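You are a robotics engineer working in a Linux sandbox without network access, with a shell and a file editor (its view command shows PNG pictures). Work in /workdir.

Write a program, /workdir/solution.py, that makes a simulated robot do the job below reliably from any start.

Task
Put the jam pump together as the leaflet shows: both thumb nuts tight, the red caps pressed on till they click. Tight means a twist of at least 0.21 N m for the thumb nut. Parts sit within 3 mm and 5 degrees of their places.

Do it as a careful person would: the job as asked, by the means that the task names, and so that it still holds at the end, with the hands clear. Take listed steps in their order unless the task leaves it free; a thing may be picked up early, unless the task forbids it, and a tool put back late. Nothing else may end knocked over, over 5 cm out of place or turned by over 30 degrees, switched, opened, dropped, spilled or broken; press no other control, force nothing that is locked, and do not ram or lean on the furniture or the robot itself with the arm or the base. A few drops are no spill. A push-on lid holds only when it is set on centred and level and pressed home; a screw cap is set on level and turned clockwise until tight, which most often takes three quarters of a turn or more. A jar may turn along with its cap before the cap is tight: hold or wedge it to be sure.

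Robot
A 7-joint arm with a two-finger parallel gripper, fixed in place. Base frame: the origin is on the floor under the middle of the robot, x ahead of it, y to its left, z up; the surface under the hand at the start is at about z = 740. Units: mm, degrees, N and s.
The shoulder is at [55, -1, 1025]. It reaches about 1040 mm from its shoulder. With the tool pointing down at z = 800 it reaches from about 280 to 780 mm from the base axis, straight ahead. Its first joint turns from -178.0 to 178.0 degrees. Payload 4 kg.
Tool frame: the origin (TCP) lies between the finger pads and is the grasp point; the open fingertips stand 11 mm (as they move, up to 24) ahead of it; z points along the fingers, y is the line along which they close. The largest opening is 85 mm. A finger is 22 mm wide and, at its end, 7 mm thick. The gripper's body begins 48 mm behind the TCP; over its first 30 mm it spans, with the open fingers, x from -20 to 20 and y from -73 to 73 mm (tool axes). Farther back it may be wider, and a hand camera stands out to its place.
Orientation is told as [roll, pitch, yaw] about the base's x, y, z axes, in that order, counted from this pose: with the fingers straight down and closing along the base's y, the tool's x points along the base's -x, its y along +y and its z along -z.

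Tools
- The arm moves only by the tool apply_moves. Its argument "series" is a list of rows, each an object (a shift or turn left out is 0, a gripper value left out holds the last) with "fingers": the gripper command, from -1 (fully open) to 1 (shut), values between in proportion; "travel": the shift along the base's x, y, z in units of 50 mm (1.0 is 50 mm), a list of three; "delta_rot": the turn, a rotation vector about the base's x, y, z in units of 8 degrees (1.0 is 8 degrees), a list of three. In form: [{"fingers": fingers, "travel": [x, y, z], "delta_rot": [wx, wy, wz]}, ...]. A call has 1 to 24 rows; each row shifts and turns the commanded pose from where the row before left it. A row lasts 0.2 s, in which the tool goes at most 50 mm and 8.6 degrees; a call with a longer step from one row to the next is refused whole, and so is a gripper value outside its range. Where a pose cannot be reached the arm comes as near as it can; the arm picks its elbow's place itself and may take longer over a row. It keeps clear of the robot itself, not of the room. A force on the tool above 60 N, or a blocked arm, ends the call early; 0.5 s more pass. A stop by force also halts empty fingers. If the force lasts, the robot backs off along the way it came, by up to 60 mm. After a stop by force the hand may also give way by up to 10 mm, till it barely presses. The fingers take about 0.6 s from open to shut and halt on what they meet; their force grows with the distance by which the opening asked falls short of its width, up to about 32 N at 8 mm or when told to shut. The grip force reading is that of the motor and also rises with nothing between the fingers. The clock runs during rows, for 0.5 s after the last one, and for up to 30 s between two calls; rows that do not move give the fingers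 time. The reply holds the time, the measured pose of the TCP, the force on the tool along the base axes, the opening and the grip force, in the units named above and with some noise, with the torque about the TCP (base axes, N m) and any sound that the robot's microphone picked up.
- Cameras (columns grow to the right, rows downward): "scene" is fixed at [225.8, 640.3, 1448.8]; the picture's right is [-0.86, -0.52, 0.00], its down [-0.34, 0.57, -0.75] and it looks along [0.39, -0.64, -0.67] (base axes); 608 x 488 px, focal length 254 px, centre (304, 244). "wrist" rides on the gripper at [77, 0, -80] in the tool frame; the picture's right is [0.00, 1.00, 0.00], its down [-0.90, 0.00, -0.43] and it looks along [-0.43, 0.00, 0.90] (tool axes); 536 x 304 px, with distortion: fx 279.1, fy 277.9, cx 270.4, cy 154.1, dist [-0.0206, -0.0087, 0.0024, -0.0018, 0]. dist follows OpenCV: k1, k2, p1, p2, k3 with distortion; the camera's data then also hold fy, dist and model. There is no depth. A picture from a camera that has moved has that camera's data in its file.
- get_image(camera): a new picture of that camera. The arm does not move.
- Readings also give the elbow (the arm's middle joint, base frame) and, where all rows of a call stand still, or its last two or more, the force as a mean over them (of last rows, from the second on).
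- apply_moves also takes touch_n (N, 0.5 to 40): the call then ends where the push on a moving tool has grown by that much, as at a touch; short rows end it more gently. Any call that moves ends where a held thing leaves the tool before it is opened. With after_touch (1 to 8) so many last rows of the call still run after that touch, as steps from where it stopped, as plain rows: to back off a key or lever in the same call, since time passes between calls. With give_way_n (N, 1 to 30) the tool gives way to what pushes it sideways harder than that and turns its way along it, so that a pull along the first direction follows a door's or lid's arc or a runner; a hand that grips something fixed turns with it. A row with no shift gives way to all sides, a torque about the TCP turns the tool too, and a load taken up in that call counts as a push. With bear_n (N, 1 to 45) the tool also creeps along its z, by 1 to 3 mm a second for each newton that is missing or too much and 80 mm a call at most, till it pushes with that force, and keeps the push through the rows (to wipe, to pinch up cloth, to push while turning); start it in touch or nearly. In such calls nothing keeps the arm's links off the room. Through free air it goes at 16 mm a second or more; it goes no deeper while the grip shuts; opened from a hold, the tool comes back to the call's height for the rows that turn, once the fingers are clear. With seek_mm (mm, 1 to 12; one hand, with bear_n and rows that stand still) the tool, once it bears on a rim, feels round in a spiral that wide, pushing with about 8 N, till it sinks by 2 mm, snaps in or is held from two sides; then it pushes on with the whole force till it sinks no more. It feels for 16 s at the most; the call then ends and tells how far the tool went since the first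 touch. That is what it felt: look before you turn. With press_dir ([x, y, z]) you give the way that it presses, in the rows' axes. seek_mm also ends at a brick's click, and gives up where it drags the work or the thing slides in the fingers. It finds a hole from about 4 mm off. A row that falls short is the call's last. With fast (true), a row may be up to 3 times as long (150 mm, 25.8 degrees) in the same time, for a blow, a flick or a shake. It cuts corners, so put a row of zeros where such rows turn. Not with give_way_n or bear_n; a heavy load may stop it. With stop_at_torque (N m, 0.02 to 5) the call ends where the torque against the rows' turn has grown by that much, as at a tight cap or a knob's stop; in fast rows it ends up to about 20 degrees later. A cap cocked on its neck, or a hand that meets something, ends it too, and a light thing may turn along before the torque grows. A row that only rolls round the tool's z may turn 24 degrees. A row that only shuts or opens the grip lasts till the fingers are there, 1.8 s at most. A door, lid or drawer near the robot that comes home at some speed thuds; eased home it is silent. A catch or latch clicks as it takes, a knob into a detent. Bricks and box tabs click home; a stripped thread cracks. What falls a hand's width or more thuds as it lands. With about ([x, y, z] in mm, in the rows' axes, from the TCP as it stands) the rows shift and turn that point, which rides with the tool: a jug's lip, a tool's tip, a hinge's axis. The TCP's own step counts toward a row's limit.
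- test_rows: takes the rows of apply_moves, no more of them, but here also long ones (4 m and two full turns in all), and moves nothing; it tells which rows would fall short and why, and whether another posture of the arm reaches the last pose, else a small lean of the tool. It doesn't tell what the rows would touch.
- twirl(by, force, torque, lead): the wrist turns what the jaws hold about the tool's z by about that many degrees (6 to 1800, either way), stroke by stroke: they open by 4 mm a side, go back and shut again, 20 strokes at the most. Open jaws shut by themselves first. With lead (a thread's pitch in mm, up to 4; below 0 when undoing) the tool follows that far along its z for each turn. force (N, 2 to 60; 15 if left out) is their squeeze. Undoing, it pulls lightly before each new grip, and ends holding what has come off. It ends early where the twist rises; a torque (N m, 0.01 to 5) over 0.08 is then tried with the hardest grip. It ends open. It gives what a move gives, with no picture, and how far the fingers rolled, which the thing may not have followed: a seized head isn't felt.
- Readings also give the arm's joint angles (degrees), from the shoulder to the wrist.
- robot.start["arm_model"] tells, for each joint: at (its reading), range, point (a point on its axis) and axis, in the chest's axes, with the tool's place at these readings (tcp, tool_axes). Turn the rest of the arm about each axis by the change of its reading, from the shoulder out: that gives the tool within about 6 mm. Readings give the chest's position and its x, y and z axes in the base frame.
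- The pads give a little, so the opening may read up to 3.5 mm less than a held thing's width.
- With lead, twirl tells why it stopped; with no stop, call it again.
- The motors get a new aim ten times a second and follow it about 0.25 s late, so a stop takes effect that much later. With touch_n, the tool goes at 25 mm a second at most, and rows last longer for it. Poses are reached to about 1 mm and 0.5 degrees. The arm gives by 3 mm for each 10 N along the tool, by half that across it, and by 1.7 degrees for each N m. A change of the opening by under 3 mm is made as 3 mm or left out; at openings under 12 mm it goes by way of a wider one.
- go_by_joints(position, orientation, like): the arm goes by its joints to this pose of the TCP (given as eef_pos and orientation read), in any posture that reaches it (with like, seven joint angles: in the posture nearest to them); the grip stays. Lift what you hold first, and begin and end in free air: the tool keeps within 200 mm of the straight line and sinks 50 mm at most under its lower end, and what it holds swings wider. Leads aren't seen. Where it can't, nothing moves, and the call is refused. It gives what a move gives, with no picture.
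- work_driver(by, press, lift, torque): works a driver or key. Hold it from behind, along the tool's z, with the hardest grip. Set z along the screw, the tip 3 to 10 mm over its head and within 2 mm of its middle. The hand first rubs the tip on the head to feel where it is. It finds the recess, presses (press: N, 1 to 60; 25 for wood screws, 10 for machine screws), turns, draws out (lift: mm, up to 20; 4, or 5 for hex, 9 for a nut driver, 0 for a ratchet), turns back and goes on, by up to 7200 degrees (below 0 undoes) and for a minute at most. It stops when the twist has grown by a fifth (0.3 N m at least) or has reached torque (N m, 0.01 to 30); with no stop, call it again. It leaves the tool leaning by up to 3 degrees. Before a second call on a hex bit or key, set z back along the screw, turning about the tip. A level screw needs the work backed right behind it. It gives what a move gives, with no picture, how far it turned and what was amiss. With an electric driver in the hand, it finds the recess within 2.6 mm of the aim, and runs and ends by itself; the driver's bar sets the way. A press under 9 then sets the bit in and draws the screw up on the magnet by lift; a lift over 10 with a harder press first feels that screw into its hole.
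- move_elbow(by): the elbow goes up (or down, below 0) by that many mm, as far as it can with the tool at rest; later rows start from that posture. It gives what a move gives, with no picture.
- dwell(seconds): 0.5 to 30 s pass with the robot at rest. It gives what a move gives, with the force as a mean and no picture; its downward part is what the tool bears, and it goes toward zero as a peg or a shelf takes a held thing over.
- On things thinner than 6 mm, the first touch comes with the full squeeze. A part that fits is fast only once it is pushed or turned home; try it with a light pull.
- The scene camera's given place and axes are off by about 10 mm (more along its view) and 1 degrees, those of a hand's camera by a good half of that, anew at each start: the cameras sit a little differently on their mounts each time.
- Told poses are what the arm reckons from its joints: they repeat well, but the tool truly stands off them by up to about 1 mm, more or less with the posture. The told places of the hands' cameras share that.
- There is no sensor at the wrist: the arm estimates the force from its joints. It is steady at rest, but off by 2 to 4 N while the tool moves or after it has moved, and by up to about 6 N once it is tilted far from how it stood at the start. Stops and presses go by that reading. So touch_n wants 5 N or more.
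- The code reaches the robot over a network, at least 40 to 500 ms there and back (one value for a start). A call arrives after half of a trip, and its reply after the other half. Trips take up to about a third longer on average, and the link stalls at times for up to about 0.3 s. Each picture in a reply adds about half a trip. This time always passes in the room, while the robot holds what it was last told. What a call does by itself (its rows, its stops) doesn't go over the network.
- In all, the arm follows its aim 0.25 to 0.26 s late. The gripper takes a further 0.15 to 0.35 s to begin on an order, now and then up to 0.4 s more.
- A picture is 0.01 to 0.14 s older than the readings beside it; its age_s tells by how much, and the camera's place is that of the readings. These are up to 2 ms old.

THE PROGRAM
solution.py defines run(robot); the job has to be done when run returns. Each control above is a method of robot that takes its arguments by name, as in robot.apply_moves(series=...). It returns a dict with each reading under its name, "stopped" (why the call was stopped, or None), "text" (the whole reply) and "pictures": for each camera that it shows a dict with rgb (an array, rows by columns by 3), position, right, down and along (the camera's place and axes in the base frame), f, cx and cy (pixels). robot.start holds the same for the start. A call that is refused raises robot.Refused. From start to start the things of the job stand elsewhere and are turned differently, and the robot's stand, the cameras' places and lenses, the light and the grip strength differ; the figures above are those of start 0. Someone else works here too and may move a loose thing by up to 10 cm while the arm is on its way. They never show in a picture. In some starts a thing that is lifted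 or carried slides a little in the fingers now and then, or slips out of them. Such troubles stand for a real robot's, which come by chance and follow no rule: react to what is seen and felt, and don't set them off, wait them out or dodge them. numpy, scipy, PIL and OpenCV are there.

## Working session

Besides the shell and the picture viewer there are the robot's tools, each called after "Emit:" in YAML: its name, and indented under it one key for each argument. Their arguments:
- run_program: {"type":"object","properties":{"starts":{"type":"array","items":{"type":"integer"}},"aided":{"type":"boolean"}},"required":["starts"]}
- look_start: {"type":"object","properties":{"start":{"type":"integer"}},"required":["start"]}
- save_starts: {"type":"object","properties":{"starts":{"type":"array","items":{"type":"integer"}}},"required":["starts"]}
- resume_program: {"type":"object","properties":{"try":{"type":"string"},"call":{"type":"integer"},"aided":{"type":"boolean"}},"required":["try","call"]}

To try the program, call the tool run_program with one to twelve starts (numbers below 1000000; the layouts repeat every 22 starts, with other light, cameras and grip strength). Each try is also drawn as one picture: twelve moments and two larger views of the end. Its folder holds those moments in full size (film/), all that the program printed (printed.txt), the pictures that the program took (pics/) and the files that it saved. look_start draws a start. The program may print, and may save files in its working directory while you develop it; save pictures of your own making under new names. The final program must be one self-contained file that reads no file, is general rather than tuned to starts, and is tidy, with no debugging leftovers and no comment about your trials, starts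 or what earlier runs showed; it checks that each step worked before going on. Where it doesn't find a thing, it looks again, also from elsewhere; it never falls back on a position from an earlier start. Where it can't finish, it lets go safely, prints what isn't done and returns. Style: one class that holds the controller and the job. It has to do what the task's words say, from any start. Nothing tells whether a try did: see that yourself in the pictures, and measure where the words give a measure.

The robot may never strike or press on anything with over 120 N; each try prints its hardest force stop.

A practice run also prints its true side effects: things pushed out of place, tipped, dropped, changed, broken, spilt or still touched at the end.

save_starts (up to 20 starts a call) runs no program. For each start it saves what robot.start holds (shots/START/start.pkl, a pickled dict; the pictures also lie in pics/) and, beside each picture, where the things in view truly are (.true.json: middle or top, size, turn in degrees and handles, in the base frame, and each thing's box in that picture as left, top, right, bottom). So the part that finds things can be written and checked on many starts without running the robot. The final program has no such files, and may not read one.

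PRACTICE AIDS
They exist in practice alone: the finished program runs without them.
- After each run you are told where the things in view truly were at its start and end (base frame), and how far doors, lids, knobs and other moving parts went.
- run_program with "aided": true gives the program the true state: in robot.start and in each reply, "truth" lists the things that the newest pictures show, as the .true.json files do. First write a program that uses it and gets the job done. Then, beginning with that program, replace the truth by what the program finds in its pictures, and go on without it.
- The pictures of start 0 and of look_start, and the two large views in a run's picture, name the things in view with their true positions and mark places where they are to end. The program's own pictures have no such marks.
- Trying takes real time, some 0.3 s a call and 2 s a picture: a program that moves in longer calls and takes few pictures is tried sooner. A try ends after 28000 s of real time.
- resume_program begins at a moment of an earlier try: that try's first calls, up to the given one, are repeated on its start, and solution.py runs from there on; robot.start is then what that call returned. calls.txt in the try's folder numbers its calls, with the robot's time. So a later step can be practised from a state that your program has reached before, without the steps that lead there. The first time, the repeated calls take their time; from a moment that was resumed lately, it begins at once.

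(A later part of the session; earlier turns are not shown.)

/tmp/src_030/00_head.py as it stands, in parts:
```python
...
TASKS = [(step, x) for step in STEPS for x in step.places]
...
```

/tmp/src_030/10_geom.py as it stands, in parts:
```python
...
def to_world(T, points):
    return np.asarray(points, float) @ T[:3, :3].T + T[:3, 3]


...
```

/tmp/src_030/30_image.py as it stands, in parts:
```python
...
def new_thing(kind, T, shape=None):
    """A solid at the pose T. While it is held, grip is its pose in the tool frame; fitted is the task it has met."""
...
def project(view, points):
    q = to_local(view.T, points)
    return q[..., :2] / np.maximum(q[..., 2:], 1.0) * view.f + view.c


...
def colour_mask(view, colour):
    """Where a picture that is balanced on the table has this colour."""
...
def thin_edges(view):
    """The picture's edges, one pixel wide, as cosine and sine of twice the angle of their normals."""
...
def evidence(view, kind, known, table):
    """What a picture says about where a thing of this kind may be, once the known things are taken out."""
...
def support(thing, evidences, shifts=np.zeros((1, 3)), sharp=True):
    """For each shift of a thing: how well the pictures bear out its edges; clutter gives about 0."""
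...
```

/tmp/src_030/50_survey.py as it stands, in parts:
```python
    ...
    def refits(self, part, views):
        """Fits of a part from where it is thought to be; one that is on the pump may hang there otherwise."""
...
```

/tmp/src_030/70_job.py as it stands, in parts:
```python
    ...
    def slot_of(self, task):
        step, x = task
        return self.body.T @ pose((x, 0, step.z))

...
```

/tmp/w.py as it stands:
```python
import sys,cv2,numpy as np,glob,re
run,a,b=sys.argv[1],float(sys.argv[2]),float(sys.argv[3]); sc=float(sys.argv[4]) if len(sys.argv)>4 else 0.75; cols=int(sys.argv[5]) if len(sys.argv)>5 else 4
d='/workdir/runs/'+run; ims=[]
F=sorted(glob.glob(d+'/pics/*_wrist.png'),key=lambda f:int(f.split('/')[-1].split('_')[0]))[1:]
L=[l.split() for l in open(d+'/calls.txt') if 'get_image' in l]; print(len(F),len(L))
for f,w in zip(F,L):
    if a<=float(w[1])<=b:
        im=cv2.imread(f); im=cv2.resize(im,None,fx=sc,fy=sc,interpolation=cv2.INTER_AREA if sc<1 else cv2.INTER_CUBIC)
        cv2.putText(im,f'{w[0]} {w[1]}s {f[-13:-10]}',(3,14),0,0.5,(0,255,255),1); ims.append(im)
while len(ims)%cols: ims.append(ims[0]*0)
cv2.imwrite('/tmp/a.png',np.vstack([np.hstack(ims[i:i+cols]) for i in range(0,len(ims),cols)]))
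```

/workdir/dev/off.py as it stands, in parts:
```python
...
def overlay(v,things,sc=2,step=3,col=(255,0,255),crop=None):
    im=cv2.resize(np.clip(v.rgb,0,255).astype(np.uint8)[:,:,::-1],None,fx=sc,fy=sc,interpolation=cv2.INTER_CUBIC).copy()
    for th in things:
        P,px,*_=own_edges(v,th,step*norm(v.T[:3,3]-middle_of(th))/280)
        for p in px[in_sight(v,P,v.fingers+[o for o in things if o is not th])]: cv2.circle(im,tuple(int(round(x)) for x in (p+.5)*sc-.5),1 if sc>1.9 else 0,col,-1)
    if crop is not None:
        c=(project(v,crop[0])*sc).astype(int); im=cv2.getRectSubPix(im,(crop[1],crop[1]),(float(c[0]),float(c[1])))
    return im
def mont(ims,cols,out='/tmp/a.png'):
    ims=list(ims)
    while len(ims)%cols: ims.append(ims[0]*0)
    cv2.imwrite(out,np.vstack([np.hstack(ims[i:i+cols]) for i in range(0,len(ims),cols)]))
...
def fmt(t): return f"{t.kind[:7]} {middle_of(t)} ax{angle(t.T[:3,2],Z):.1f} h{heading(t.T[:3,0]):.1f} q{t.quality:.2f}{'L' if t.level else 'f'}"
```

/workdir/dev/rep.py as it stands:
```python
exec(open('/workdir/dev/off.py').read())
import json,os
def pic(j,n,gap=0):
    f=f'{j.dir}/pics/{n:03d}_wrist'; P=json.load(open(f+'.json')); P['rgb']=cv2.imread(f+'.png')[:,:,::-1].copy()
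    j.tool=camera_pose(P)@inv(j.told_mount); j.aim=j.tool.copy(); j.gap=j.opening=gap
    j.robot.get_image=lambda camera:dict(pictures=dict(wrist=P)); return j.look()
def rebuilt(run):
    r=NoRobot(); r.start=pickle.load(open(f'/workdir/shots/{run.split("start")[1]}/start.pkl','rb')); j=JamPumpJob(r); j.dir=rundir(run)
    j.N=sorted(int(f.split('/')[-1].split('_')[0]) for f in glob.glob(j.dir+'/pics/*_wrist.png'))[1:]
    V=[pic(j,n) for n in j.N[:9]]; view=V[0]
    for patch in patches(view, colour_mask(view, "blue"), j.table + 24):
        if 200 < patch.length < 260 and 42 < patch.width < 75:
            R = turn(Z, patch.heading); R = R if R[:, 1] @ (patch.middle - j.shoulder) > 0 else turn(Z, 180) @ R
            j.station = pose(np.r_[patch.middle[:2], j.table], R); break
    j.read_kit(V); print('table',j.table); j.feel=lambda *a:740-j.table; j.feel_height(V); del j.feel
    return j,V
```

Emit:
run_program:
  starts: [186,187,188,189,190,191,192,193,195,196,197,198]

```text
start 186: the program ran to its end; ended at 1135 s after 636 calls; force stops 0; side effects: none; picture: runs/031_start186/film.png
truly, at the start (base frame, mm): seat plate middle [398.0, -565.0, 759.0], turned -139.0 degrees; clamp plate middle [455.0, -631.0, 759.0], turned -139.0 degrees; yoke bar middle [-10.0, -717.0, 746.0], turned -108.0 degrees; check valve middle [712.0, -444.0, 754.0], turned -127.0 degrees; cylinder middle [398.0, -185.0, 775.0], turned 127.0 degrees; piston middle [630.0, -333.0, 802.0], turned -135.0 degrees; check valve middle [469.0, -94.0, 754.0], turned -19.0 degrees; cylinder middle [430.0, -382.0, 781.0], turned 131.0 degrees; piston middle [588.0, -376.0, 802.0], turned -135.0 degrees; check valve middle [559.0, -482.0, 754.0], turned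 -50.0 degrees; cylinder middle [361.0, -333.0, 775.0], turned -59.0 degrees; piston middle [545.0, -418.0, 802.0], turned -135.0 degrees; rod cap middle [273.0, -402.0, 748.0], turned 124.0 degrees; rod cap middle [318.0, -830.0, 748.0], turned -170.0 degrees; rod cap middle [237.0, -422.0, 748.0], turned 174.0 degrees; thumb nut middle [141.0, -590.0, 756.0], turned 82.0 degrees
truly, at the end (base frame, mm): seat plate middle [336.0, -477.0, 791.0], turned -135.0 degrees; clamp plate middle [336.0, -477.0, 861.0], turned -135.0 degrees; yoke bar middle [336.0, -478.0, 896.0], turned -135.0 degrees; cylinder middle [301.0, -512.0, 821.0], turned 98.0 degrees; cylinder middle [336.0, -477.0, 821.0], turned 116.0 degrees; cylinder middle [371.0, -442.0, 821.0], turned -29.0 degrees; rod cap middle [371.0, -443.0, 911.0], turned 122.0 degrees; rod cap middle [301.0, -512.0, 911.0], turned -143.0 degrees; rod cap middle [336.0, -477.0, 911.0], turned 175.0 degrees; thumb nut middle [405.0, -408.0, 876.0], turned 80.0 degrees; thumb nut middle [266.0, -547.0, 876.0], turned -91.0 degrees; plate rest middle [426.0, -598.0, 747.0], turned -139.0 degrees; parts board middle [190.0, -663.0, 743.0], turned -140.0 degrees; leaflet middle [582.0, -724.0, 873.0], turned -135.0 degrees; peg board middle [541.0, -329.0, 752.0], turned -135.0 degrees
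The jam pump is together, the nuts are tight and the caps have clicked.

start 187: the program ran to its end; ended at 1067 s after 629 calls; force stops 0; side effects: none; picture: runs/031_start187/film.png
truly, at the start (base frame, mm): seat plate middle [478.0, -478.0, 759.0], turned -135.0 degrees; clamp plate middle [540.0, -540.0, 759.0], turned -135.0 degrees; yoke bar middle [201.0, -515.0, 749.0], turned 33.0 degrees; check valve middle [528.0, -116.0, 754.0], turned -150.0 degrees; cylinder middle [564.0, -27.0, 775.0], turned -25.0 degrees; piston middle [701.0, -262.0, 802.0], turned -135.0 degrees; check valve middle [652.0, -108.0, 754.0], turned 52.0 degrees; cylinder middle [808.0, -355.0, 775.0], turned 84.0 degrees; piston middle [658.0, -305.0, 802.0], turned -135.0 degrees; check valve middle [432.0, -270.0, 754.0], turned 25.0 degrees; cylinder middle [484.0, -189.0, 758.0], turned 37.0 degrees; piston middle [616.0, -347.0, 802.0], turned -135.0 degrees; rod cap middle [334.0, -353.0, 748.0], turned 25.0 degrees; thumb nut middle [89.0, -533.0, 750.0], turned -29.0 degrees; peg board middle [612.0, -258.0, 752.0], turned -135.0 degrees
truly, at the end (base frame, mm): seat plate middle [406.0, -407.0, 791.0], turned -135.0 degrees; clamp plate middle [407.0, -406.0, 861.0], turned -135.0 degrees; yoke bar middle [407.0, -407.0, 896.0], turned 45.0 degrees; cylinder middle [370.0, -443.0, 821.0], turned -25.0 degrees; cylinder middle [406.0, -407.0, 821.0], turned 129.0 degrees; cylinder middle [440.0, -372.0, 821.0], turned -84.0 degrees; rod cap middle [441.0, -372.0, 911.0], turned 40.0 degrees; rod cap middle [406.0, -407.0, 911.0], turned -169.0 degrees; rod cap middle [371.0, -443.0, 911.0], turned -30.0 degrees; thumb nut middle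 [476.0, -337.0, 876.0], turned -75.0 degrees; thumb nut middle [337.0, -476.0, 876.0], turned -25.0 degrees; plate rest middle [509.0, -509.0, 747.0], turned -135.0 degrees; parts board middle [263.0, -621.0, 743.0], turned -135.0 degrees; leaflet middle [653.0, -653.0, 873.0], turned -135.0 degrees; peg board middle [612.0, -258.0, 752.0], turned -135.0 degrees
The jam pump is together, the nuts are tight and the caps have clicked.

start 188: the program ran to its end; ended at 1496 s after 748 calls; force stops 0; side effects: none; picture: runs/031_start188/film.png
truly, at the start (base frame, mm): seat plate middle [618.0, 119.0, 759.0], turned -90.0 degrees; clamp plate middle [706.0, 119.0, 759.0], turned -90.0 degrees; yoke bar middle [467.0, -107.0, 752.0], turned -48.0 degrees; check valve middle [586.0, 386.0, 760.0], turned -157.0 degrees; cylinder middle [486.0, 466.0, 775.0], turned -59.0 degrees; piston middle [631.0, 410.0, 802.0], turned -90.0 degrees; check valve middle [691.0, 305.0, 754.0], turned 120.0 degrees; cylinder middle [364.0, 196.0, 775.0], turned 40.0 degrees; piston middle [631.0, 350.0, 802.0], turned -90.0 degrees; check valve middle [543.0, 330.0, 760.0], turned 89.0 degrees; cylinder middle [383.0, 296.0, 775.0], turned -133.0 degrees; piston middle [631.0, 290.0, 802.0], turned -90.0 degrees; rod cap middle [372.0, 62.0, 748.0], turned -37.0 degrees; rod cap middle [401.0, -265.0, 748.0], turned 143.0 degrees; rod cap middle [489.0, -207.0, 754.0], turned 39.0 degrees; thumb nut middle [753.0, -121.0, 750.0], turned -34.0 degrees
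truly, at the end (base frame, mm): seat plate middle [525.0, 100.0, 791.0], turned -90.0 degrees; clamp plate middle [525.0, 99.0, 861.0], turned -90.0 degrees; yoke bar middle [526.0, 101.0, 896.0], turned -90.0 degrees; cylinder middle [526.0, 50.0, 821.0], turned -104.0 degrees; cylinder middle [525.0, 150.0, 821.0], turned 37.0 degrees; cylinder middle [525.0, 101.0, 821.0], turned -163.0 degrees; rod cap middle [526.0, 150.0, 911.0], turned -37.0 degrees; rod cap middle [526.0, 51.0, 912.0], turned -172.0 degrees; rod cap middle [526.0, 100.0, 912.0], turned 84.0 degrees; thumb nut middle [525.0, 2.0, 876.0], turned -61.0 degrees; thumb nut middle [525.0, 198.0, 876.0], turned 153.0 degrees; plate rest middle [663.0, 119.0, 747.0], turned -90.0 degrees; parts board middle [553.0, -163.0, 743.0], turned -99.0 degrees; leaflet middle [866.0, 182.0, 873.0], turned -90.0 degrees; peg board middle [565.0, 350.0, 752.0], turned -90.0 degrees
While trying to fit a seat plate: the part slipped out of the fingers.
While trying to fit a thumb nut: the part is no longer where it was.
While trying to fit a yoke bar: the part slipped out of the fingers.
The jam pump is together, the nuts are tight and the caps have clicked.

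start 189: the program ran to its end; ended at 1440 s after 686 calls; force stops 0; side effects: none; picture: runs/031_start189/film.png
truly, at the start (base frame, mm): seat plate middle [626.0, 150.0, 759.0], turned -90.0 degrees; clamp plate middle [714.0, 150.0, 759.0], turned -90.0 degrees; yoke bar middle [751.0, -160.0, 749.0], turned -20.0 degrees; check valve middle [516.0, 533.0, 754.0], turned 82.0 degrees; cylinder middle [413.0, 468.0, 781.0], turned 126.0 degrees; piston middle [549.0, 468.0, 802.0], turned -89.0 degrees; check valve middle [699.0, 346.0, 754.0], turned 27.0 degrees; cylinder middle [348.0, 115.0, 775.0], turned 165.0 degrees; piston middle [550.0, 408.0, 802.0], turned -89.0 degrees; check valve middle [571.0, 259.0, 754.0], turned -25.0 degrees; cylinder middle [422.0, 205.0, 775.0], turned -16.0 degrees; piston middle [551.0, 348.0, 802.0], turned -89.0 degrees; rod cap middle [674.0, -37.0, 754.0], turned 137.0 degrees; rod cap middle [394.0, -106.0, 748.0], turned 104.0 degrees; rod cap middle [543.0, -228.0, 748.0], turned 167.0 degrees; thumb nut middle [410.0, 60.0, 750.0], turned -157.0 degrees
truly, at the end (base frame, mm): seat plate middle [525.0, 150.0, 791.0], turned -90.0 degrees; clamp plate middle [526.0, 150.0, 861.0], turned -90.0 degrees; yoke bar middle [526.0, 151.0, 896.0], turned 90.0 degrees; piston middle [526.0, 100.0, 854.0], turned -121.0 degrees; piston middle [525.0, 150.0, 854.0], turned -105.0 degrees; cylinder middle [526.0, 200.0, 821.0], turned -16.0 degrees; piston middle [526.0, 200.0, 854.0], turned -106.0 degrees; rod cap middle [674.0, -37.0, 754.0], turned 137.0 degrees; rod cap middle [394.0, -106.0, 748.0], turned 104.0 degrees; rod cap middle [543.0, -228.0, 748.0], turned 167.0 degrees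; thumb nut middle [525.0, 248.0, 876.0], turned -163.0 degrees; thumb nut middle [525.0, 52.0, 876.0], turned -161.0 degrees; plate rest middle [670.0, 150.0, 747.0], turned -90.0 degrees; leaflet middle [863.0, 191.0, 873.0], turned -90.0 degrees; peg board middle [484.0, 407.0, 752.0], turned -89.0 degrees; parts board middle [607.0, -102.0, 743.0], turned -95.0 degrees
While trying to fit a seat plate: the part slipped out of the fingers.
While trying to fit a yoke bar: the part slipped out of the fingers.
While trying to fit a yoke bar: the part is not seen in its place.
While trying to fit a yoke bar: the arm stopped on its way: stopped in row 8: the arm was blocked; the commanded pose is now the measured one.
Stopped: no yoke bar can be found. Not fitted: yoke bar, rod cap, rod cap, rod cap.

start 190: the program ran to its end; ended at 1077 s after 630 calls; force stops 0; side effects: none; picture: runs/031_start190/film.png
truly, at the start (base frame, mm): seat plate middle [120.0, -632.0, 759.0], turned 177.0 degrees; clamp plate middle [116.0, -720.0, 759.0], turned 177.0 degrees; yoke bar middle [-243.0, -516.0, 746.0], turned -126.0 degrees; check valve middle [366.0, -402.0, 754.0], turned 138.0 degrees; cylinder middle [423.0, -539.0, 781.0], turned 96.0 degrees; piston middle [460.0, -631.0, 802.0], turned -180.0 degrees; check valve middle [506.0, -370.0, 754.0], turned 106.0 degrees; cylinder middle [297.0, -726.0, 775.0], turned 87.0 degrees; piston middle [400.0, -631.0, 802.0], turned -180.0 degrees; check valve middle [534.0, -571.0, 754.0], turned 77.0 degrees; cylinder middle [422.0, -706.0, 775.0], turned -173.0 degrees; piston middle [340.0, -631.0, 802.0], turned -180.0 degrees; rod cap middle [213.0, -444.0, 748.0], turned -52.0 degrees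; rod cap middle [-26.0, -492.0, 754.0], turned 50.0 degrees; rod cap middle [-196.0, -680.0, 748.0], turned -161.0 degrees; thumb nut middle [112.0, -328.0, 750.0], turned 29.0 degrees
truly, at the end (base frame, mm): seat plate middle [149.0, -526.0, 791.0], turned -180.0 degrees; clamp plate middle [151.0, -524.0, 861.0], turned 180.0 degrees; yoke bar middle [150.0, -525.0, 896.0], turned 0.0 degrees; cylinder middle [149.0, -526.0, 821.0], turned 127.0 degrees; cylinder middle [200.0, -526.0, 821.0], turned 102.0 degrees; cylinder middle [99.0, -526.0, 821.0], turned -128.0 degrees; rod cap middle [200.0, -525.0, 911.0], turned -67.0 degrees; rod cap middle [150.0, -525.0, 911.0], turned 65.0 degrees; rod cap middle [100.0, -525.0, 911.0], turned -132.0 degrees; thumb nut middle [52.0, -525.0, 876.0], turned -17.0 degrees; thumb nut middle [248.0, -525.0, 876.0], turned 2.0 degrees; plate rest middle [118.0, -676.0, 747.0], turned 177.0 degrees; parts board middle [-100.0, -565.0, 743.0], turned 180.0 degrees; leaflet middle [150.0, -874.0, 873.0], turned 180.0 degrees; peg board middle [400.0, -565.0, 752.0], turned -180.0 degrees
The jam pump is together, the nuts are tight and the caps have clicked.

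start 191: the program ran to its end; ended at 1283 s after 659 calls; force stops 0; side effects: none; picture: runs/031_start191/film.png
truly, at the start (base frame, mm): seat plate middle [441.0, -513.0, 759.0], turned -139.0 degrees; clamp plate middle [499.0, -579.0, 759.0], turned -139.0 degrees; yoke bar middle [322.0, -732.0, 751.0], turned -169.0 degrees; check valve middle [720.0, -242.0, 754.0], turned 108.0 degrees; cylinder middle [654.0, -200.0, 757.0], turned 136.0 degrees; piston middle [666.0, -312.0, 802.0], turned -134.0 degrees; check valve middle [292.0, -226.0, 754.0], turned -164.0 degrees; cylinder middle [535.0, -352.0, 781.0], turned 45.0 degrees; piston middle [624.0, -355.0, 802.0], turned -134.0 degrees; cylinder middle [599.0, -127.0, 775.0], turned 91.0 degrees; piston middle [582.0, -398.0, 802.0], turned -134.0 degrees; rod cap middle [79.0, -589.0, 748.0], turned -47.0 degrees; rod cap middle [314.0, -321.0, 748.0], turned -168.0 degrees; thumb nut middle [305.0, -405.0, 750.0], turned -39.0 degrees; thumb nut middle [147.0, -473.0, 750.0], turned -8.0 degrees
truly, at the end (base frame, mm): seat plate middle [371.0, -442.0, 791.0], turned -135.0 degrees; clamp plate middle [371.0, -441.0, 861.0], turned -135.0 degrees; yoke bar middle [371.0, -442.0, 896.0], turned -135.0 degrees; cylinder middle [337.0, -478.0, 821.0], turned -30.0 degrees; cylinder middle [407.0, -407.0, 821.0], turned 15.0 degrees; cylinder middle [371.0, -443.0, 821.0], turned 76.0 degrees; rod cap middle [336.0, -477.0, 911.0], turned -17.0 degrees; rod cap middle [371.0, -442.0, 911.0], turned -61.0 degrees; rod cap middle [407.0, -406.0, 911.0], turned -164.0 degrees; thumb nut middle [440.0, -373.0, 876.0], turned -20.0 degrees; thumb nut middle [302.0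, -511.0, 876.0], turned -23.0 degrees; plate rest middle [470.0, -546.0, 747.0], turned -139.0 degrees; parts board middle [223.0, -681.0, 743.0], turned -123.0 degrees; leaflet middle [618.0, -689.0, 873.0], turned -135.0 degrees; peg board middle [577.0, -309.0, 752.0], turned -134.0 degrees
The jam pump is together, the nuts are tight and the caps have clicked.

start 192: the program ran to its end; ended at 1348 s after 701 calls; force stops 0; side effects: none; picture: runs/031_start192/film.png
truly, at the start (base frame, mm): seat plate middle [622.0, 53.0, 759.0], turned -92.0 degrees; clamp plate middle [710.0, 51.0, 759.0], turned -92.0 degrees; yoke bar middle [734.0, -164.0, 746.0], turned -95.0 degrees; check valve middle [717.0, 360.0, 754.0], turned -61.0 degrees; cylinder middle [369.0, 18.0, 775.0], turned 3.0 degrees; piston middle [612.0, 363.0, 802.0], turned -89.0 degrees; check valve middle [678.0, 262.0, 754.0], turned 106.0 degrees; cylinder middle [554.0, 438.0, 775.0], turned -83.0 degrees; piston middle [613.0, 303.0, 802.0], turned -89.0 degrees; check valve middle [416.0, 81.0, 754.0], turned 71.0 degrees; cylinder middle [404.0, 415.0, 775.0], turned 48.0 degrees; piston middle [614.0, 243.0, 802.0], turned -89.0 degrees; rod cap middle [415.0, -108.0, 748.0], turned -174.0 degrees; rod cap middle [517.0, -172.0, 754.0], turned 148.0 degrees; rod cap middle [587.0, -349.0, 748.0], turned 25.0 degrees; thumb nut middle [399.0, -62.0, 750.0], turned 27.0 degrees
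truly, at the end (base frame, mm): seat plate middle [525.0, 50.0, 791.0], turned -90.0 degrees; clamp plate middle [525.0, 50.0, 861.0], turned -90.0 degrees; yoke bar middle [526.0, 50.0, 896.0], turned -90.0 degrees; cylinder middle [525.0, 100.0, 821.0], turned 17.0 degrees; cylinder middle [525.0, 0.0, 821.0], turned -143.0 degrees; cylinder middle [526.0, 50.0, 821.0], turned -43.0 degrees; rod cap middle [525.0, 100.0, 911.0], turned -146.0 degrees; rod cap middle [525.0, 50.0, 912.0], turned 178.0 degrees; rod cap middle [525.0, -1.0, 912.0], turned 55.0 degrees; thumb nut middle [525.0, 148.0, 876.0], turned 25.0 degrees; thumb nut middle [525.0, -48.0, 876.0], turned -110.0 degrees; plate rest middle [666.0, 52.0, 747.0], turned -92.0 degrees; parts board middle [565.0, -200.0, 743.0], turned -90.0 degrees; leaflet middle [874.0, 50.0, 873.0], turned -90.0 degrees; peg board middle [547.0, 301.0, 752.0], turned -89.0 degrees
While trying to fit a piston: the part slipped out of the fingers.
The jam pump is together, the nuts are tight and the caps have clicked.

start 193: the program ran to its end; ended at 1256 s after 642 calls; force stops 0; side effects: none; picture: runs/031_start193/film.png
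truly, at the start (base frame, mm): seat plate middle [690.0, -115.0, 759.0], turned -92.0 degrees; clamp plate middle [770.0, -108.0, 759.0], turned -86.0 degrees; yoke bar middle [612.0, -414.0, 751.0], turned -88.0 degrees; check valve middle [669.0, 277.0, 754.0], turned 24.0 degrees; cylinder middle [481.0, 132.0, 775.0], turned -127.0 degrees; piston middle [681.0, 210.0, 802.0], turned -90.0 degrees; check valve middle [542.0, 286.0, 754.0], turned -103.0 degrees; cylinder middle [650.0, 15.0, 757.0], turned -2.0 degrees; piston middle [681.0, 150.0, 802.0], turned -90.0 degrees; check valve middle [845.0, 203.0, 754.0], turned 44.0 degrees; cylinder middle [407.0, 10.0, 775.0], turned 136.0 degrees; piston middle [681.0, 90.0, 802.0], turned -90.0 degrees; rod cap middle [468.0, -117.0, 748.0], turned 130.0 degrees; rod cap middle [484.0, -205.0, 748.0], turned -163.0 degrees; rod cap middle [788.0, -393.0, 748.0], turned -42.0 degrees; thumb nut middle [683.0, -265.0, 750.0], turned 118.0 degrees
truly, at the end (base frame, mm): seat plate middle [574.0, -99.0, 791.0], turned -90.0 degrees; clamp plate middle [575.0, -101.0, 861.0], turned -90.0 degrees; yoke bar middle [575.0, -99.0, 896.0], turned -90.0 degrees; cylinder middle [575.0, -149.0, 821.0], turned -126.0 degrees; cylinder middle [574.0, -99.0, 821.0], turned -59.0 degrees; cylinder middle [575.0, -49.0, 821.0], turned 150.0 degrees; rod cap middle [575.0, -50.0, 911.0], turned 145.0 degrees; rod cap middle [574.0, -99.0, 911.0], turned -146.0 degrees; rod cap middle [575.0, -150.0, 911.0], turned -57.0 degrees; thumb nut middle [575.0, -198.0, 876.0], turned 94.0 degrees; thumb nut middle [575.0, -2.0, 876.0], turned -179.0 degrees; plate rest middle [726.0, -111.0, 747.0], turned -86.0 degrees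; parts board middle [508.0, -336.0, 743.0], turned -85.0 degrees; leaflet middle [924.0, -100.0, 873.0], turned -90.0 degrees; peg board middle [615.0, 150.0, 752.0], turned -90.0 degrees
The jam pump is together, the nuts are tight and the caps have clicked.

start 195: the program ran to its end; ended at 1324 s after 750 calls; force stops 0; side effects: none; picture: runs/031_start195/film.png
truly, at the start (base frame, mm): seat plate middle [407.0, -549.0, 759.0], turned -135.0 degrees; clamp plate middle [469.0, -611.0, 759.0], turned -135.0 degrees; yoke bar middle [99.0, -830.0, 746.0], turned 166.0 degrees; check valve middle [284.0, -303.0, 754.0], turned -14.0 degrees; cylinder middle [588.0, -457.0, 775.0], turned 80.0 degrees; piston middle [622.0, -320.0, 802.0], turned -149.0 degrees; check valve middle [542.0, -238.0, 760.0], turned 44.0 degrees; cylinder middle [631.0, -187.0, 757.0], turned 121.0 degrees; piston middle [570.0, -351.0, 802.0], turned -149.0 degrees; check valve middle [635.0, -408.0, 754.0], turned -119.0 degrees; cylinder middle [715.0, -442.0, 775.0], turned -49.0 degrees; piston middle [519.0, -382.0, 802.0], turned -149.0 degrees; rod cap middle [296.0, -599.0, 749.0], turned 45.0 degrees; rod cap middle [255.0, -487.0, 751.0], turned 87.0 degrees; rod cap middle [67.0, -666.0, 751.0], turned 170.0 degrees; thumb nut middle [88.0, -502.0, 750.0], turned -37.0 degrees
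truly, at the end (base frame, mm): seat plate middle [336.0, -478.0, 791.0], turned -135.0 degrees; clamp plate middle [336.0, -477.0, 861.0], turned -135.0 degrees; yoke bar middle [337.0, -478.0, 896.0], turned -135.0 degrees; cylinder middle [371.0, -441.0, 821.0], turned 65.0 degrees; cylinder middle [336.0, -477.0, 821.0], turned 0.0 degrees; cylinder middle [301.0, -514.0, 821.0], turned -143.0 degrees; rod cap middle [336.0, -478.0, 911.0], turned 108.0 degrees; rod cap middle [371.0, -442.0, 912.0], turned -167.0 degrees; rod cap middle [301.0, -513.0, 911.0], turned -133.0 degrees; thumb nut middle [266.0, -547.0, 876.0], turned -49.0 degrees; thumb nut middle [405.0, -408.0, 876.0], turned 47.0 degrees; plate rest middle [438.0, -580.0, 747.0], turned -135.0 degrees; parts board middle [180.0, -713.0, 743.0], turned -139.0 degrees; leaflet middle [582.0, -724.0, 873.0], turned -135.0 degrees
The jam pump is together, the nuts are tight and the caps have clicked.

start 196: the program ran to its end; ended at 1141 s after 628 calls; force stops 0; side effects: none; picture: runs/031_start196/film.png
truly, at the start (base frame, mm): seat plate middle [549.0, -407.0, 759.0], turned -135.0 degrees; clamp plate middle [611.0, -470.0, 759.0], turned -135.0 degrees; yoke bar middle [193.0, -613.0, 746.0], turned 102.0 degrees; check valve middle [635.0, -14.0, 754.0], turned 33.0 degrees; cylinder middle [498.0, -75.0, 775.0], turned -147.0 degrees; piston middle [771.0, -192.0, 802.0], turned -135.0 degrees; check valve middle [561.0, -165.0, 751.0], turned -123.0 degrees; cylinder middle [780.0, -85.0, 775.0], turned -110.0 degrees; piston middle [729.0, -234.0, 802.0], turned -135.0 degrees; check valve middle [738.0, -382.0, 754.0], turned -21.0 degrees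; cylinder middle [773.0, -330.0, 775.0], turned 164.0 degrees; piston middle [687.0, -277.0, 802.0], turned -135.0 degrees; rod cap middle [458.0, -219.0, 748.0], turned 171.0 degrees; rod cap middle [428.0, -578.0, 754.0], turned -6.0 degrees; rod cap middle [308.0, -365.0, 748.0], turned 44.0 degrees; thumb nut middle [264.0, -332.0, 750.0], turned 8.0 degrees
truly, at the end (base frame, mm): seat plate middle [477.0, -336.0, 791.0], turned -135.0 degrees; clamp plate middle [477.0, -337.0, 861.0], turned -135.0 degrees; yoke bar middle [478.0, -336.0, 896.0], turned -135.0 degrees; cylinder middle [514.0, -301.0, 821.0], turned -162.0 degrees; cylinder middle [442.0, -371.0, 821.0], turned -169.0 degrees; cylinder middle [477.0, -336.0, 821.0], turned 165.0 degrees; rod cap middle [477.0, -336.0, 911.0], turned 155.0 degrees; rod cap middle [442.0, -371.0, 911.0], turned 10.0 degrees; rod cap middle [513.0, -301.0, 911.0], turned 74.0 degrees; thumb nut middle [547.0, -267.0, 876.0], turned -1.0 degrees; thumb nut middle [408.0, -405.0, 876.0], turned 1.0 degrees; plate rest middle [580.0, -439.0, 747.0], turned -135.0 degrees; parts board middle [384.0, -591.0, 743.0], turned -144.0 degrees; leaflet middle [727.0, -576.0, 873.0], turned -135.0 degrees; peg board middle [682.0, -188.0, 752.0], turned -135.0 degrees
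The jam pump is together, the nuts are tight and the caps have clicked.

start 197: the program ran to its end; ended at 1268 s after 654 calls; force stops 0; side effects: none; picture: runs/031_start197/film.png
truly, at the start (base frame, mm): seat plate middle [681.0, 11.0, 759.0], turned -93.0 degrees; clamp plate middle [769.0, 7.0, 759.0], turned -93.0 degrees; yoke bar middle [758.0, -290.0, 750.0], turned -145.0 degrees; check valve middle [634.0, 135.0, 751.0], turned 93.0 degrees; cylinder middle [352.0, 194.0, 775.0], turned -137.0 degrees; piston middle [681.0, 310.0, 802.0], turned -90.0 degrees; check valve middle [753.0, 172.0, 754.0], turned -102.0 degrees; cylinder middle [799.0, 370.0, 775.0], turned 24.0 degrees; piston middle [681.0, 250.0, 802.0], turned -90.0 degrees; check valve middle [773.0, 296.0, 754.0], turned 57.0 degrees; cylinder middle [578.0, 185.0, 781.0], turned -123.0 degrees; piston middle [681.0, 190.0, 802.0], turned -90.0 degrees; rod cap middle [672.0, -215.0, 754.0], turned 111.0 degrees; rod cap middle [451.0, -384.0, 748.0], turned -137.0 degrees; rod cap middle [493.0, -359.0, 748.0], turned -163.0 degrees; thumb nut middle [443.0, -254.0, 750.0], turned 34.0 degrees
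truly, at the end (base frame, mm): seat plate middle [575.0, 0.0, 791.0], turned -90.0 degrees; clamp plate middle [575.0, 0.0, 861.0], turned -90.0 degrees; yoke bar middle [575.0, 0.0, 896.0], turned -90.0 degrees; cylinder middle [574.0, 0.0, 821.0], turned 164.0 degrees; cylinder middle [574.0, -50.0, 821.0], turned -35.0 degrees; cylinder middle [575.0, 49.0, 821.0], turned -137.0 degrees; rod cap middle [576.0, 50.0, 911.0], turned 142.0 degrees; rod cap middle [575.0, -50.0, 911.0], turned -93.0 degrees; rod cap middle [575.0, 0.0, 911.0], turned -132.0 degrees; thumb nut middle [575.0, 98.0, 876.0], turned 65.0 degrees; thumb nut middle [575.0, -98.0, 876.0], turned -134.0 degrees; plate rest middle [725.0, 9.0, 747.0], turned -93.0 degrees; parts board middle [629.0, -250.0, 743.0], turned -90.0 degrees; leaflet middle [924.0, 0.0, 873.0], turned -90.0 degrees; peg board middle [615.0, 250.0, 752.0], turned -90.0 degrees
The jam pump is together, the nuts are tight and the caps have clicked.

start 198: the program ran to its end; ended at 1321 s after 668 calls; force stops 0; side effects: none; picture: runs/031_start198/film.png
truly, at the start (base frame, mm): seat plate middle [484.0, -472.0, 759.0], turned -138.0 degrees; clamp plate middle [543.0, -538.0, 759.0], turned -138.0 degrees; yoke bar middle [403.0, -713.0, 746.0], turned 35.0 degrees; cylinder middle [752.0, -351.0, 775.0], turned -7.0 degrees; piston middle [701.0, -262.0, 802.0], turned -135.0 degrees; check valve middle [671.0, -407.0, 754.0], turned -43.0 degrees; cylinder middle [541.0, -102.0, 775.0], turned 49.0 degrees; piston middle [658.0, -305.0, 802.0], turned -135.0 degrees; check valve middle [484.0, -51.0, 754.0], turned 106.0 degrees; cylinder middle [504.0, -270.0, 775.0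], turned -74.0 degrees; piston middle [616.0, -347.0, 802.0], turned -135.0 degrees; rod cap middle [381.0, -264.0, 748.0], turned -4.0 degrees; thumb nut middle [59.0, -482.0, 750.0], turned -23.0 degrees; thumb nut middle [324.0, -295.0, 750.0], turned 100.0 degrees; blue plug middle [725.0, -19.0, 747.0], turned -44.0 degrees; orange plug middle [723.0, -74.0, 747.0], turned 134.0 degrees
truly, at the end (base frame, mm): seat plate middle [407.0, -406.0, 791.0], turned -135.0 degrees; clamp plate middle [407.0, -407.0, 861.0], turned -135.0 degrees; yoke bar middle [407.0, -407.0, 896.0], turned 45.0 degrees; cylinder middle [372.0, -441.0, 821.0], turned -96.0 degrees; cylinder middle [407.0, -407.0, 821.0], turned 19.0 degrees; cylinder middle [443.0, -372.0, 821.0], turned -105.0 degrees; rod cap middle [407.0, -407.0, 911.0], turned -19.0 degrees; rod cap middle [443.0, -372.0, 911.0], turned -50.0 degrees; rod cap middle [372.0, -442.0, 911.0], turned 98.0 degrees; thumb nut middle [337.0, -476.0, 876.0], turned -15.0 degrees; thumb nut middle [476.0, -337.0, 876.0], turned 65.0 degrees; plate rest middle [513.0, -505.0, 747.0], turned -138.0 degrees; parts board middle [258.0, -612.0, 743.0], turned -135.0 degrees; leaflet middle [653.0, -653.0, 873.0], turned -135.0 degrees; peg board middle [612.0, -258.0, 752.0], turned -135.0 degrees
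While trying to fit a yoke bar: the part slipped out of the fingers.
The jam pump is together, the nuts are tight and the caps have clicked.
```

```bash
cd /workdir; grep get_image runs/031_start189/calls.txt | tail -62 | tr '\n' ';' | sed 's/ s get_image//g'; python3 /tmp/w.py 031_start189 1130 1500 0.5 7
```

```text
537 1034.5;539 1038.2;541 1045.0;545 1049.9;549 1055.9;551 1058.0;553 1059.9;555 1089.1;557 1093.3;566 1118.2;568 1123.5;570 1129.6;575 1135.6;578 1142.0;586 1150.2;588 1154.1;590 1156.1;592 1160.7;594 1167.3;596 1170.5;598 1172.6;600 1205.0;602 1207.2;604 1209.5;606 1212.0;608 1215.1;610 1237.4;612 1241.2;614 1250.5;616 1253.1;618 1255.0;620 1257.4;626 1270.5;628 1273.0;630 1275.3;632 1307.6;634 1309.7;636 1312.0;638 1314.5;640 1317.1;642 1337.6;644 1341.4;646 1350.8;648 1354.0;650 1355.8;652 1359.4;654 1361.7;656 1363.6;658 1365.8;660 1367.8;662 1371.0;664 1373.5;666 1375.9;668 1380.2;670 1382.3;672 1384.8;674 1386.5;676 1389.0;678 1391.9;680 1393.8;682 1427.9;685 1435.7;181 181
```

View /tmp/a.png

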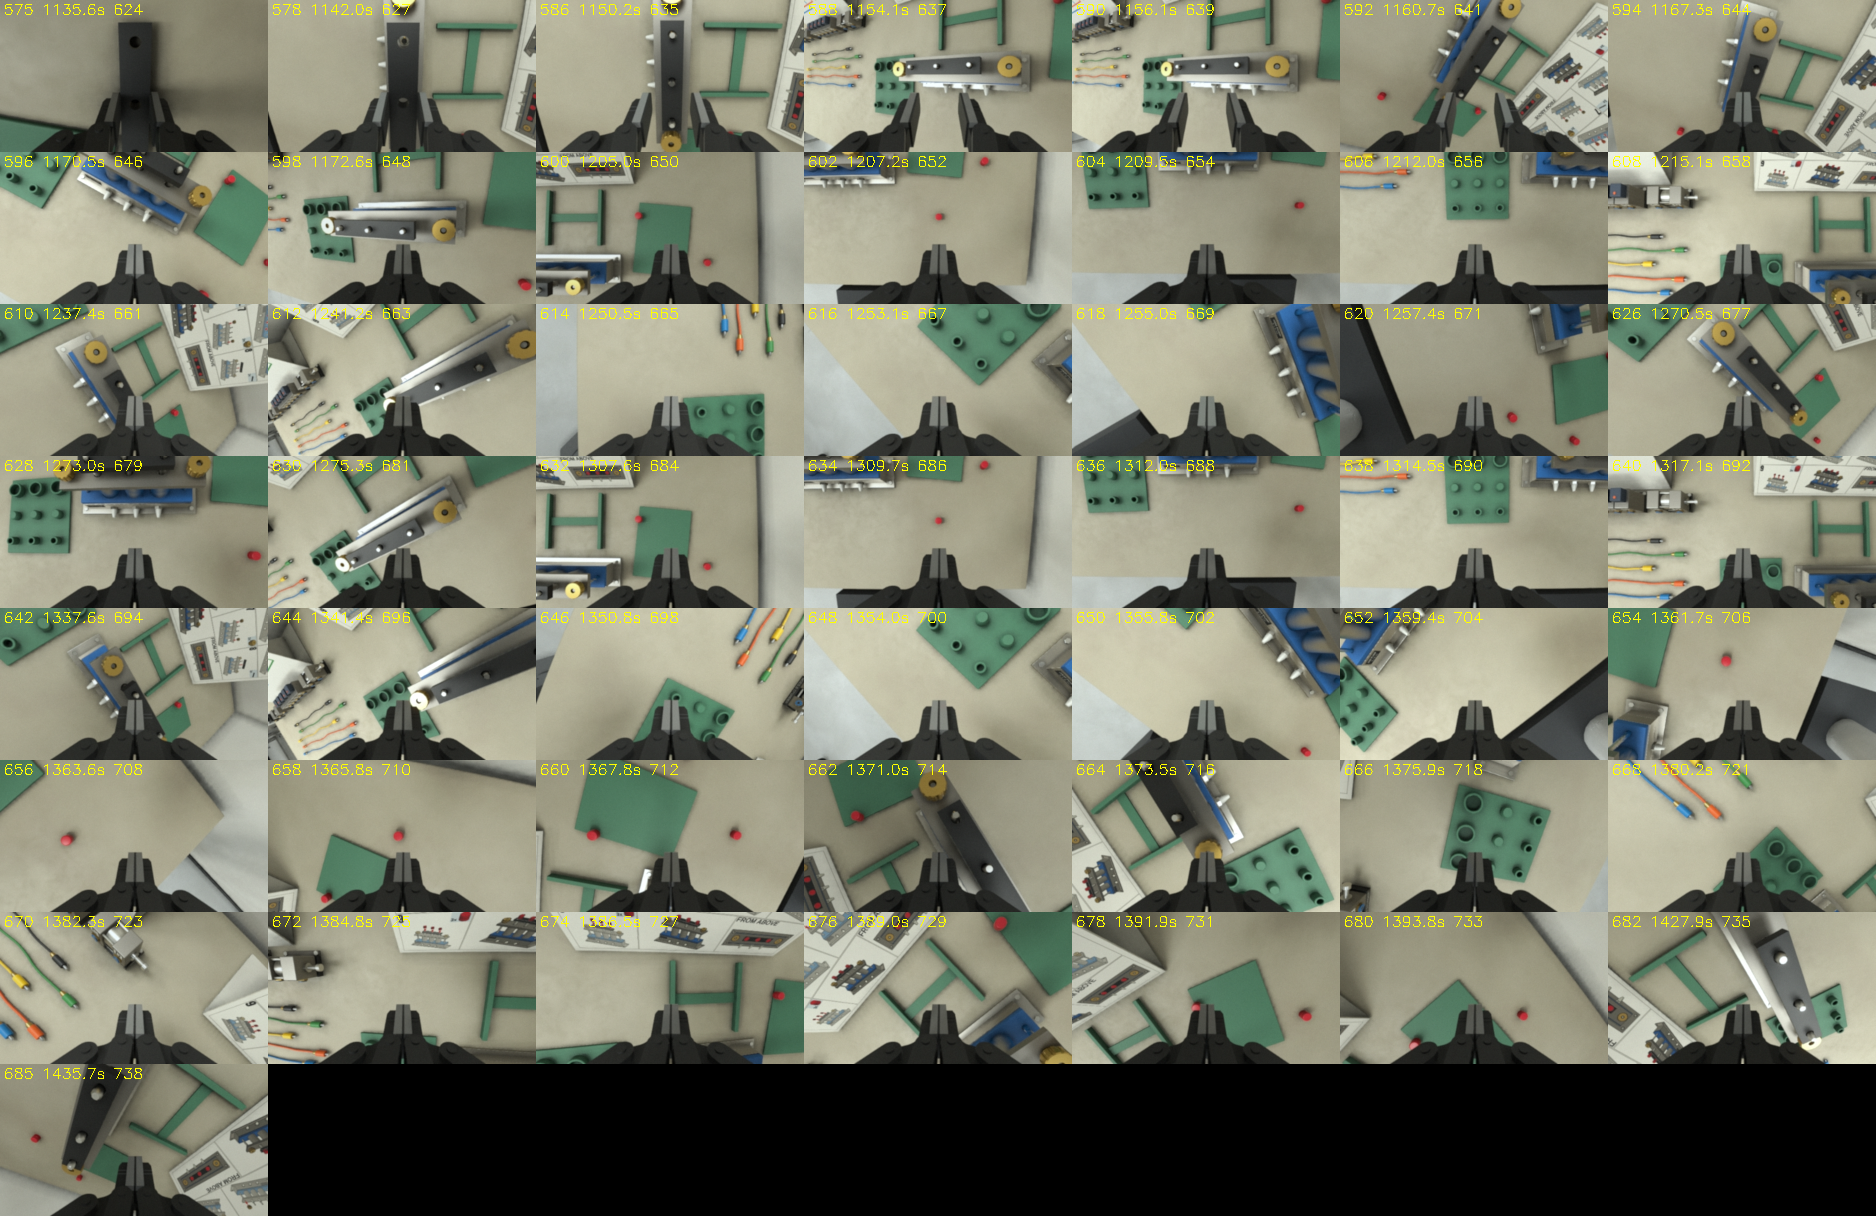

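Emit:
save_starts:
  starts: [189]

```text
shots/189: start.pkl, pics/000_scene.true.json, pics/000_wrist.true.json
```

```bash
cd /workdir; cat > /tmp/t13.py <<'EOF'
exec(open('/workdir/dev/rep.py').read())
j,V=rebuilt('031_start189')
j.things=[t for t in j.things if t.kind!='seat plate']
for task in TASKS[:13]:
    t=new_thing(task[0].kind,j.slot_of(task)); t.fitted=task; j.things.append(t)
slot=j.slot_of(TASKS[13]); ims=[]
for ns in ((635,637),(639,641)):
    W=[pic(j,n,32) for n in ns]
    p=new_thing('yoke bar',slot); j.things.append(p)
    f=j.refits(p,W); print([fmt(x) for x in f]); j.things.pop()
    best=max(f,key=lambda x:x.quality)
    for v in W:
        print(np.percentile(v.rgb,65), v.rgb[tuple(project(v,to_world(slot,(25,0,12))).astype(int)[::-1])], support(best,[evidence(v,'yoke bar',j.things,j.table)]))
        ims+=[overlay(v,[best],1.2),cv2.resize(cv2.cvtColor(colour_mask(v,'black')*255,cv2.COLOR_GRAY2BGR),None,fx=1.2,fy=1.2),cv2.resize(cv2.cvtColor((norm(thin_edges(v),axis=2)*255).astype(np.uint8),cv2.COLOR_GRAY2BGR),None,fx=1.2,fy=1.2)]
mont(ims,3)
EOF
python3 /tmp/t13.py; sed -n 618,627p runs/031_start189/calls.txt
```

```text
table 739.8772434067454
['yoke ba [525.08 151.47 896.5 ] ax3.2 h-89.8 q0.07f', 'yoke ba [524.82 151.48 896.  ] ax0.0 h-89.8 q0.09L', 'yoke ba [525.09 151.32 897.18] ax3.5 h-89.8 q0.04f', 'yoke ba [525.08 151.45 896.58] ax3.2 h-89.8 q0.07f', 'yoke ba [525.21 151.33 897.13] ax5.4 h-89.8 q0.07f']
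176.31845 [47.12 49.04 56.28] [0.25]
173.10872 [ 87.49  92.3  104.34] [-0.26]
['yoke ba [525.26 151.18 895.17] ax2.1 h-89.8 q-0.07f', 'yoke ba [525.   151.24 896.  ] ax0.0 h-89.8 q-0.01L', 'yoke ba [525.31 151.1  894.96] ax2.3 h-89.8 q-0.07f', 'yoke ba [525.41 151.33 894.62] ax2.5 h-90.0 q-0.09f', 'yoke ba [525.32 151.01 894.88] ax2.6 h-89.7 q-0.07f']
174.8224 [ 84.4   91.13 103.08] [-0.26]
156.39075 [42.22 44.06 49.2 ] [0.09]
618 1255.0 s get_image
619 1257.2 s apply_moves
620 1257.4 s get_image
621 1260.6 s apply_moves
622 1261.7 s apply_moves
623 1263.3 s apply_moves
624 1268.4 s go_by_joints
625 1270.3 s apply_moves
626 1270.5 s get_image
627 1272.8 s apply_moves
```

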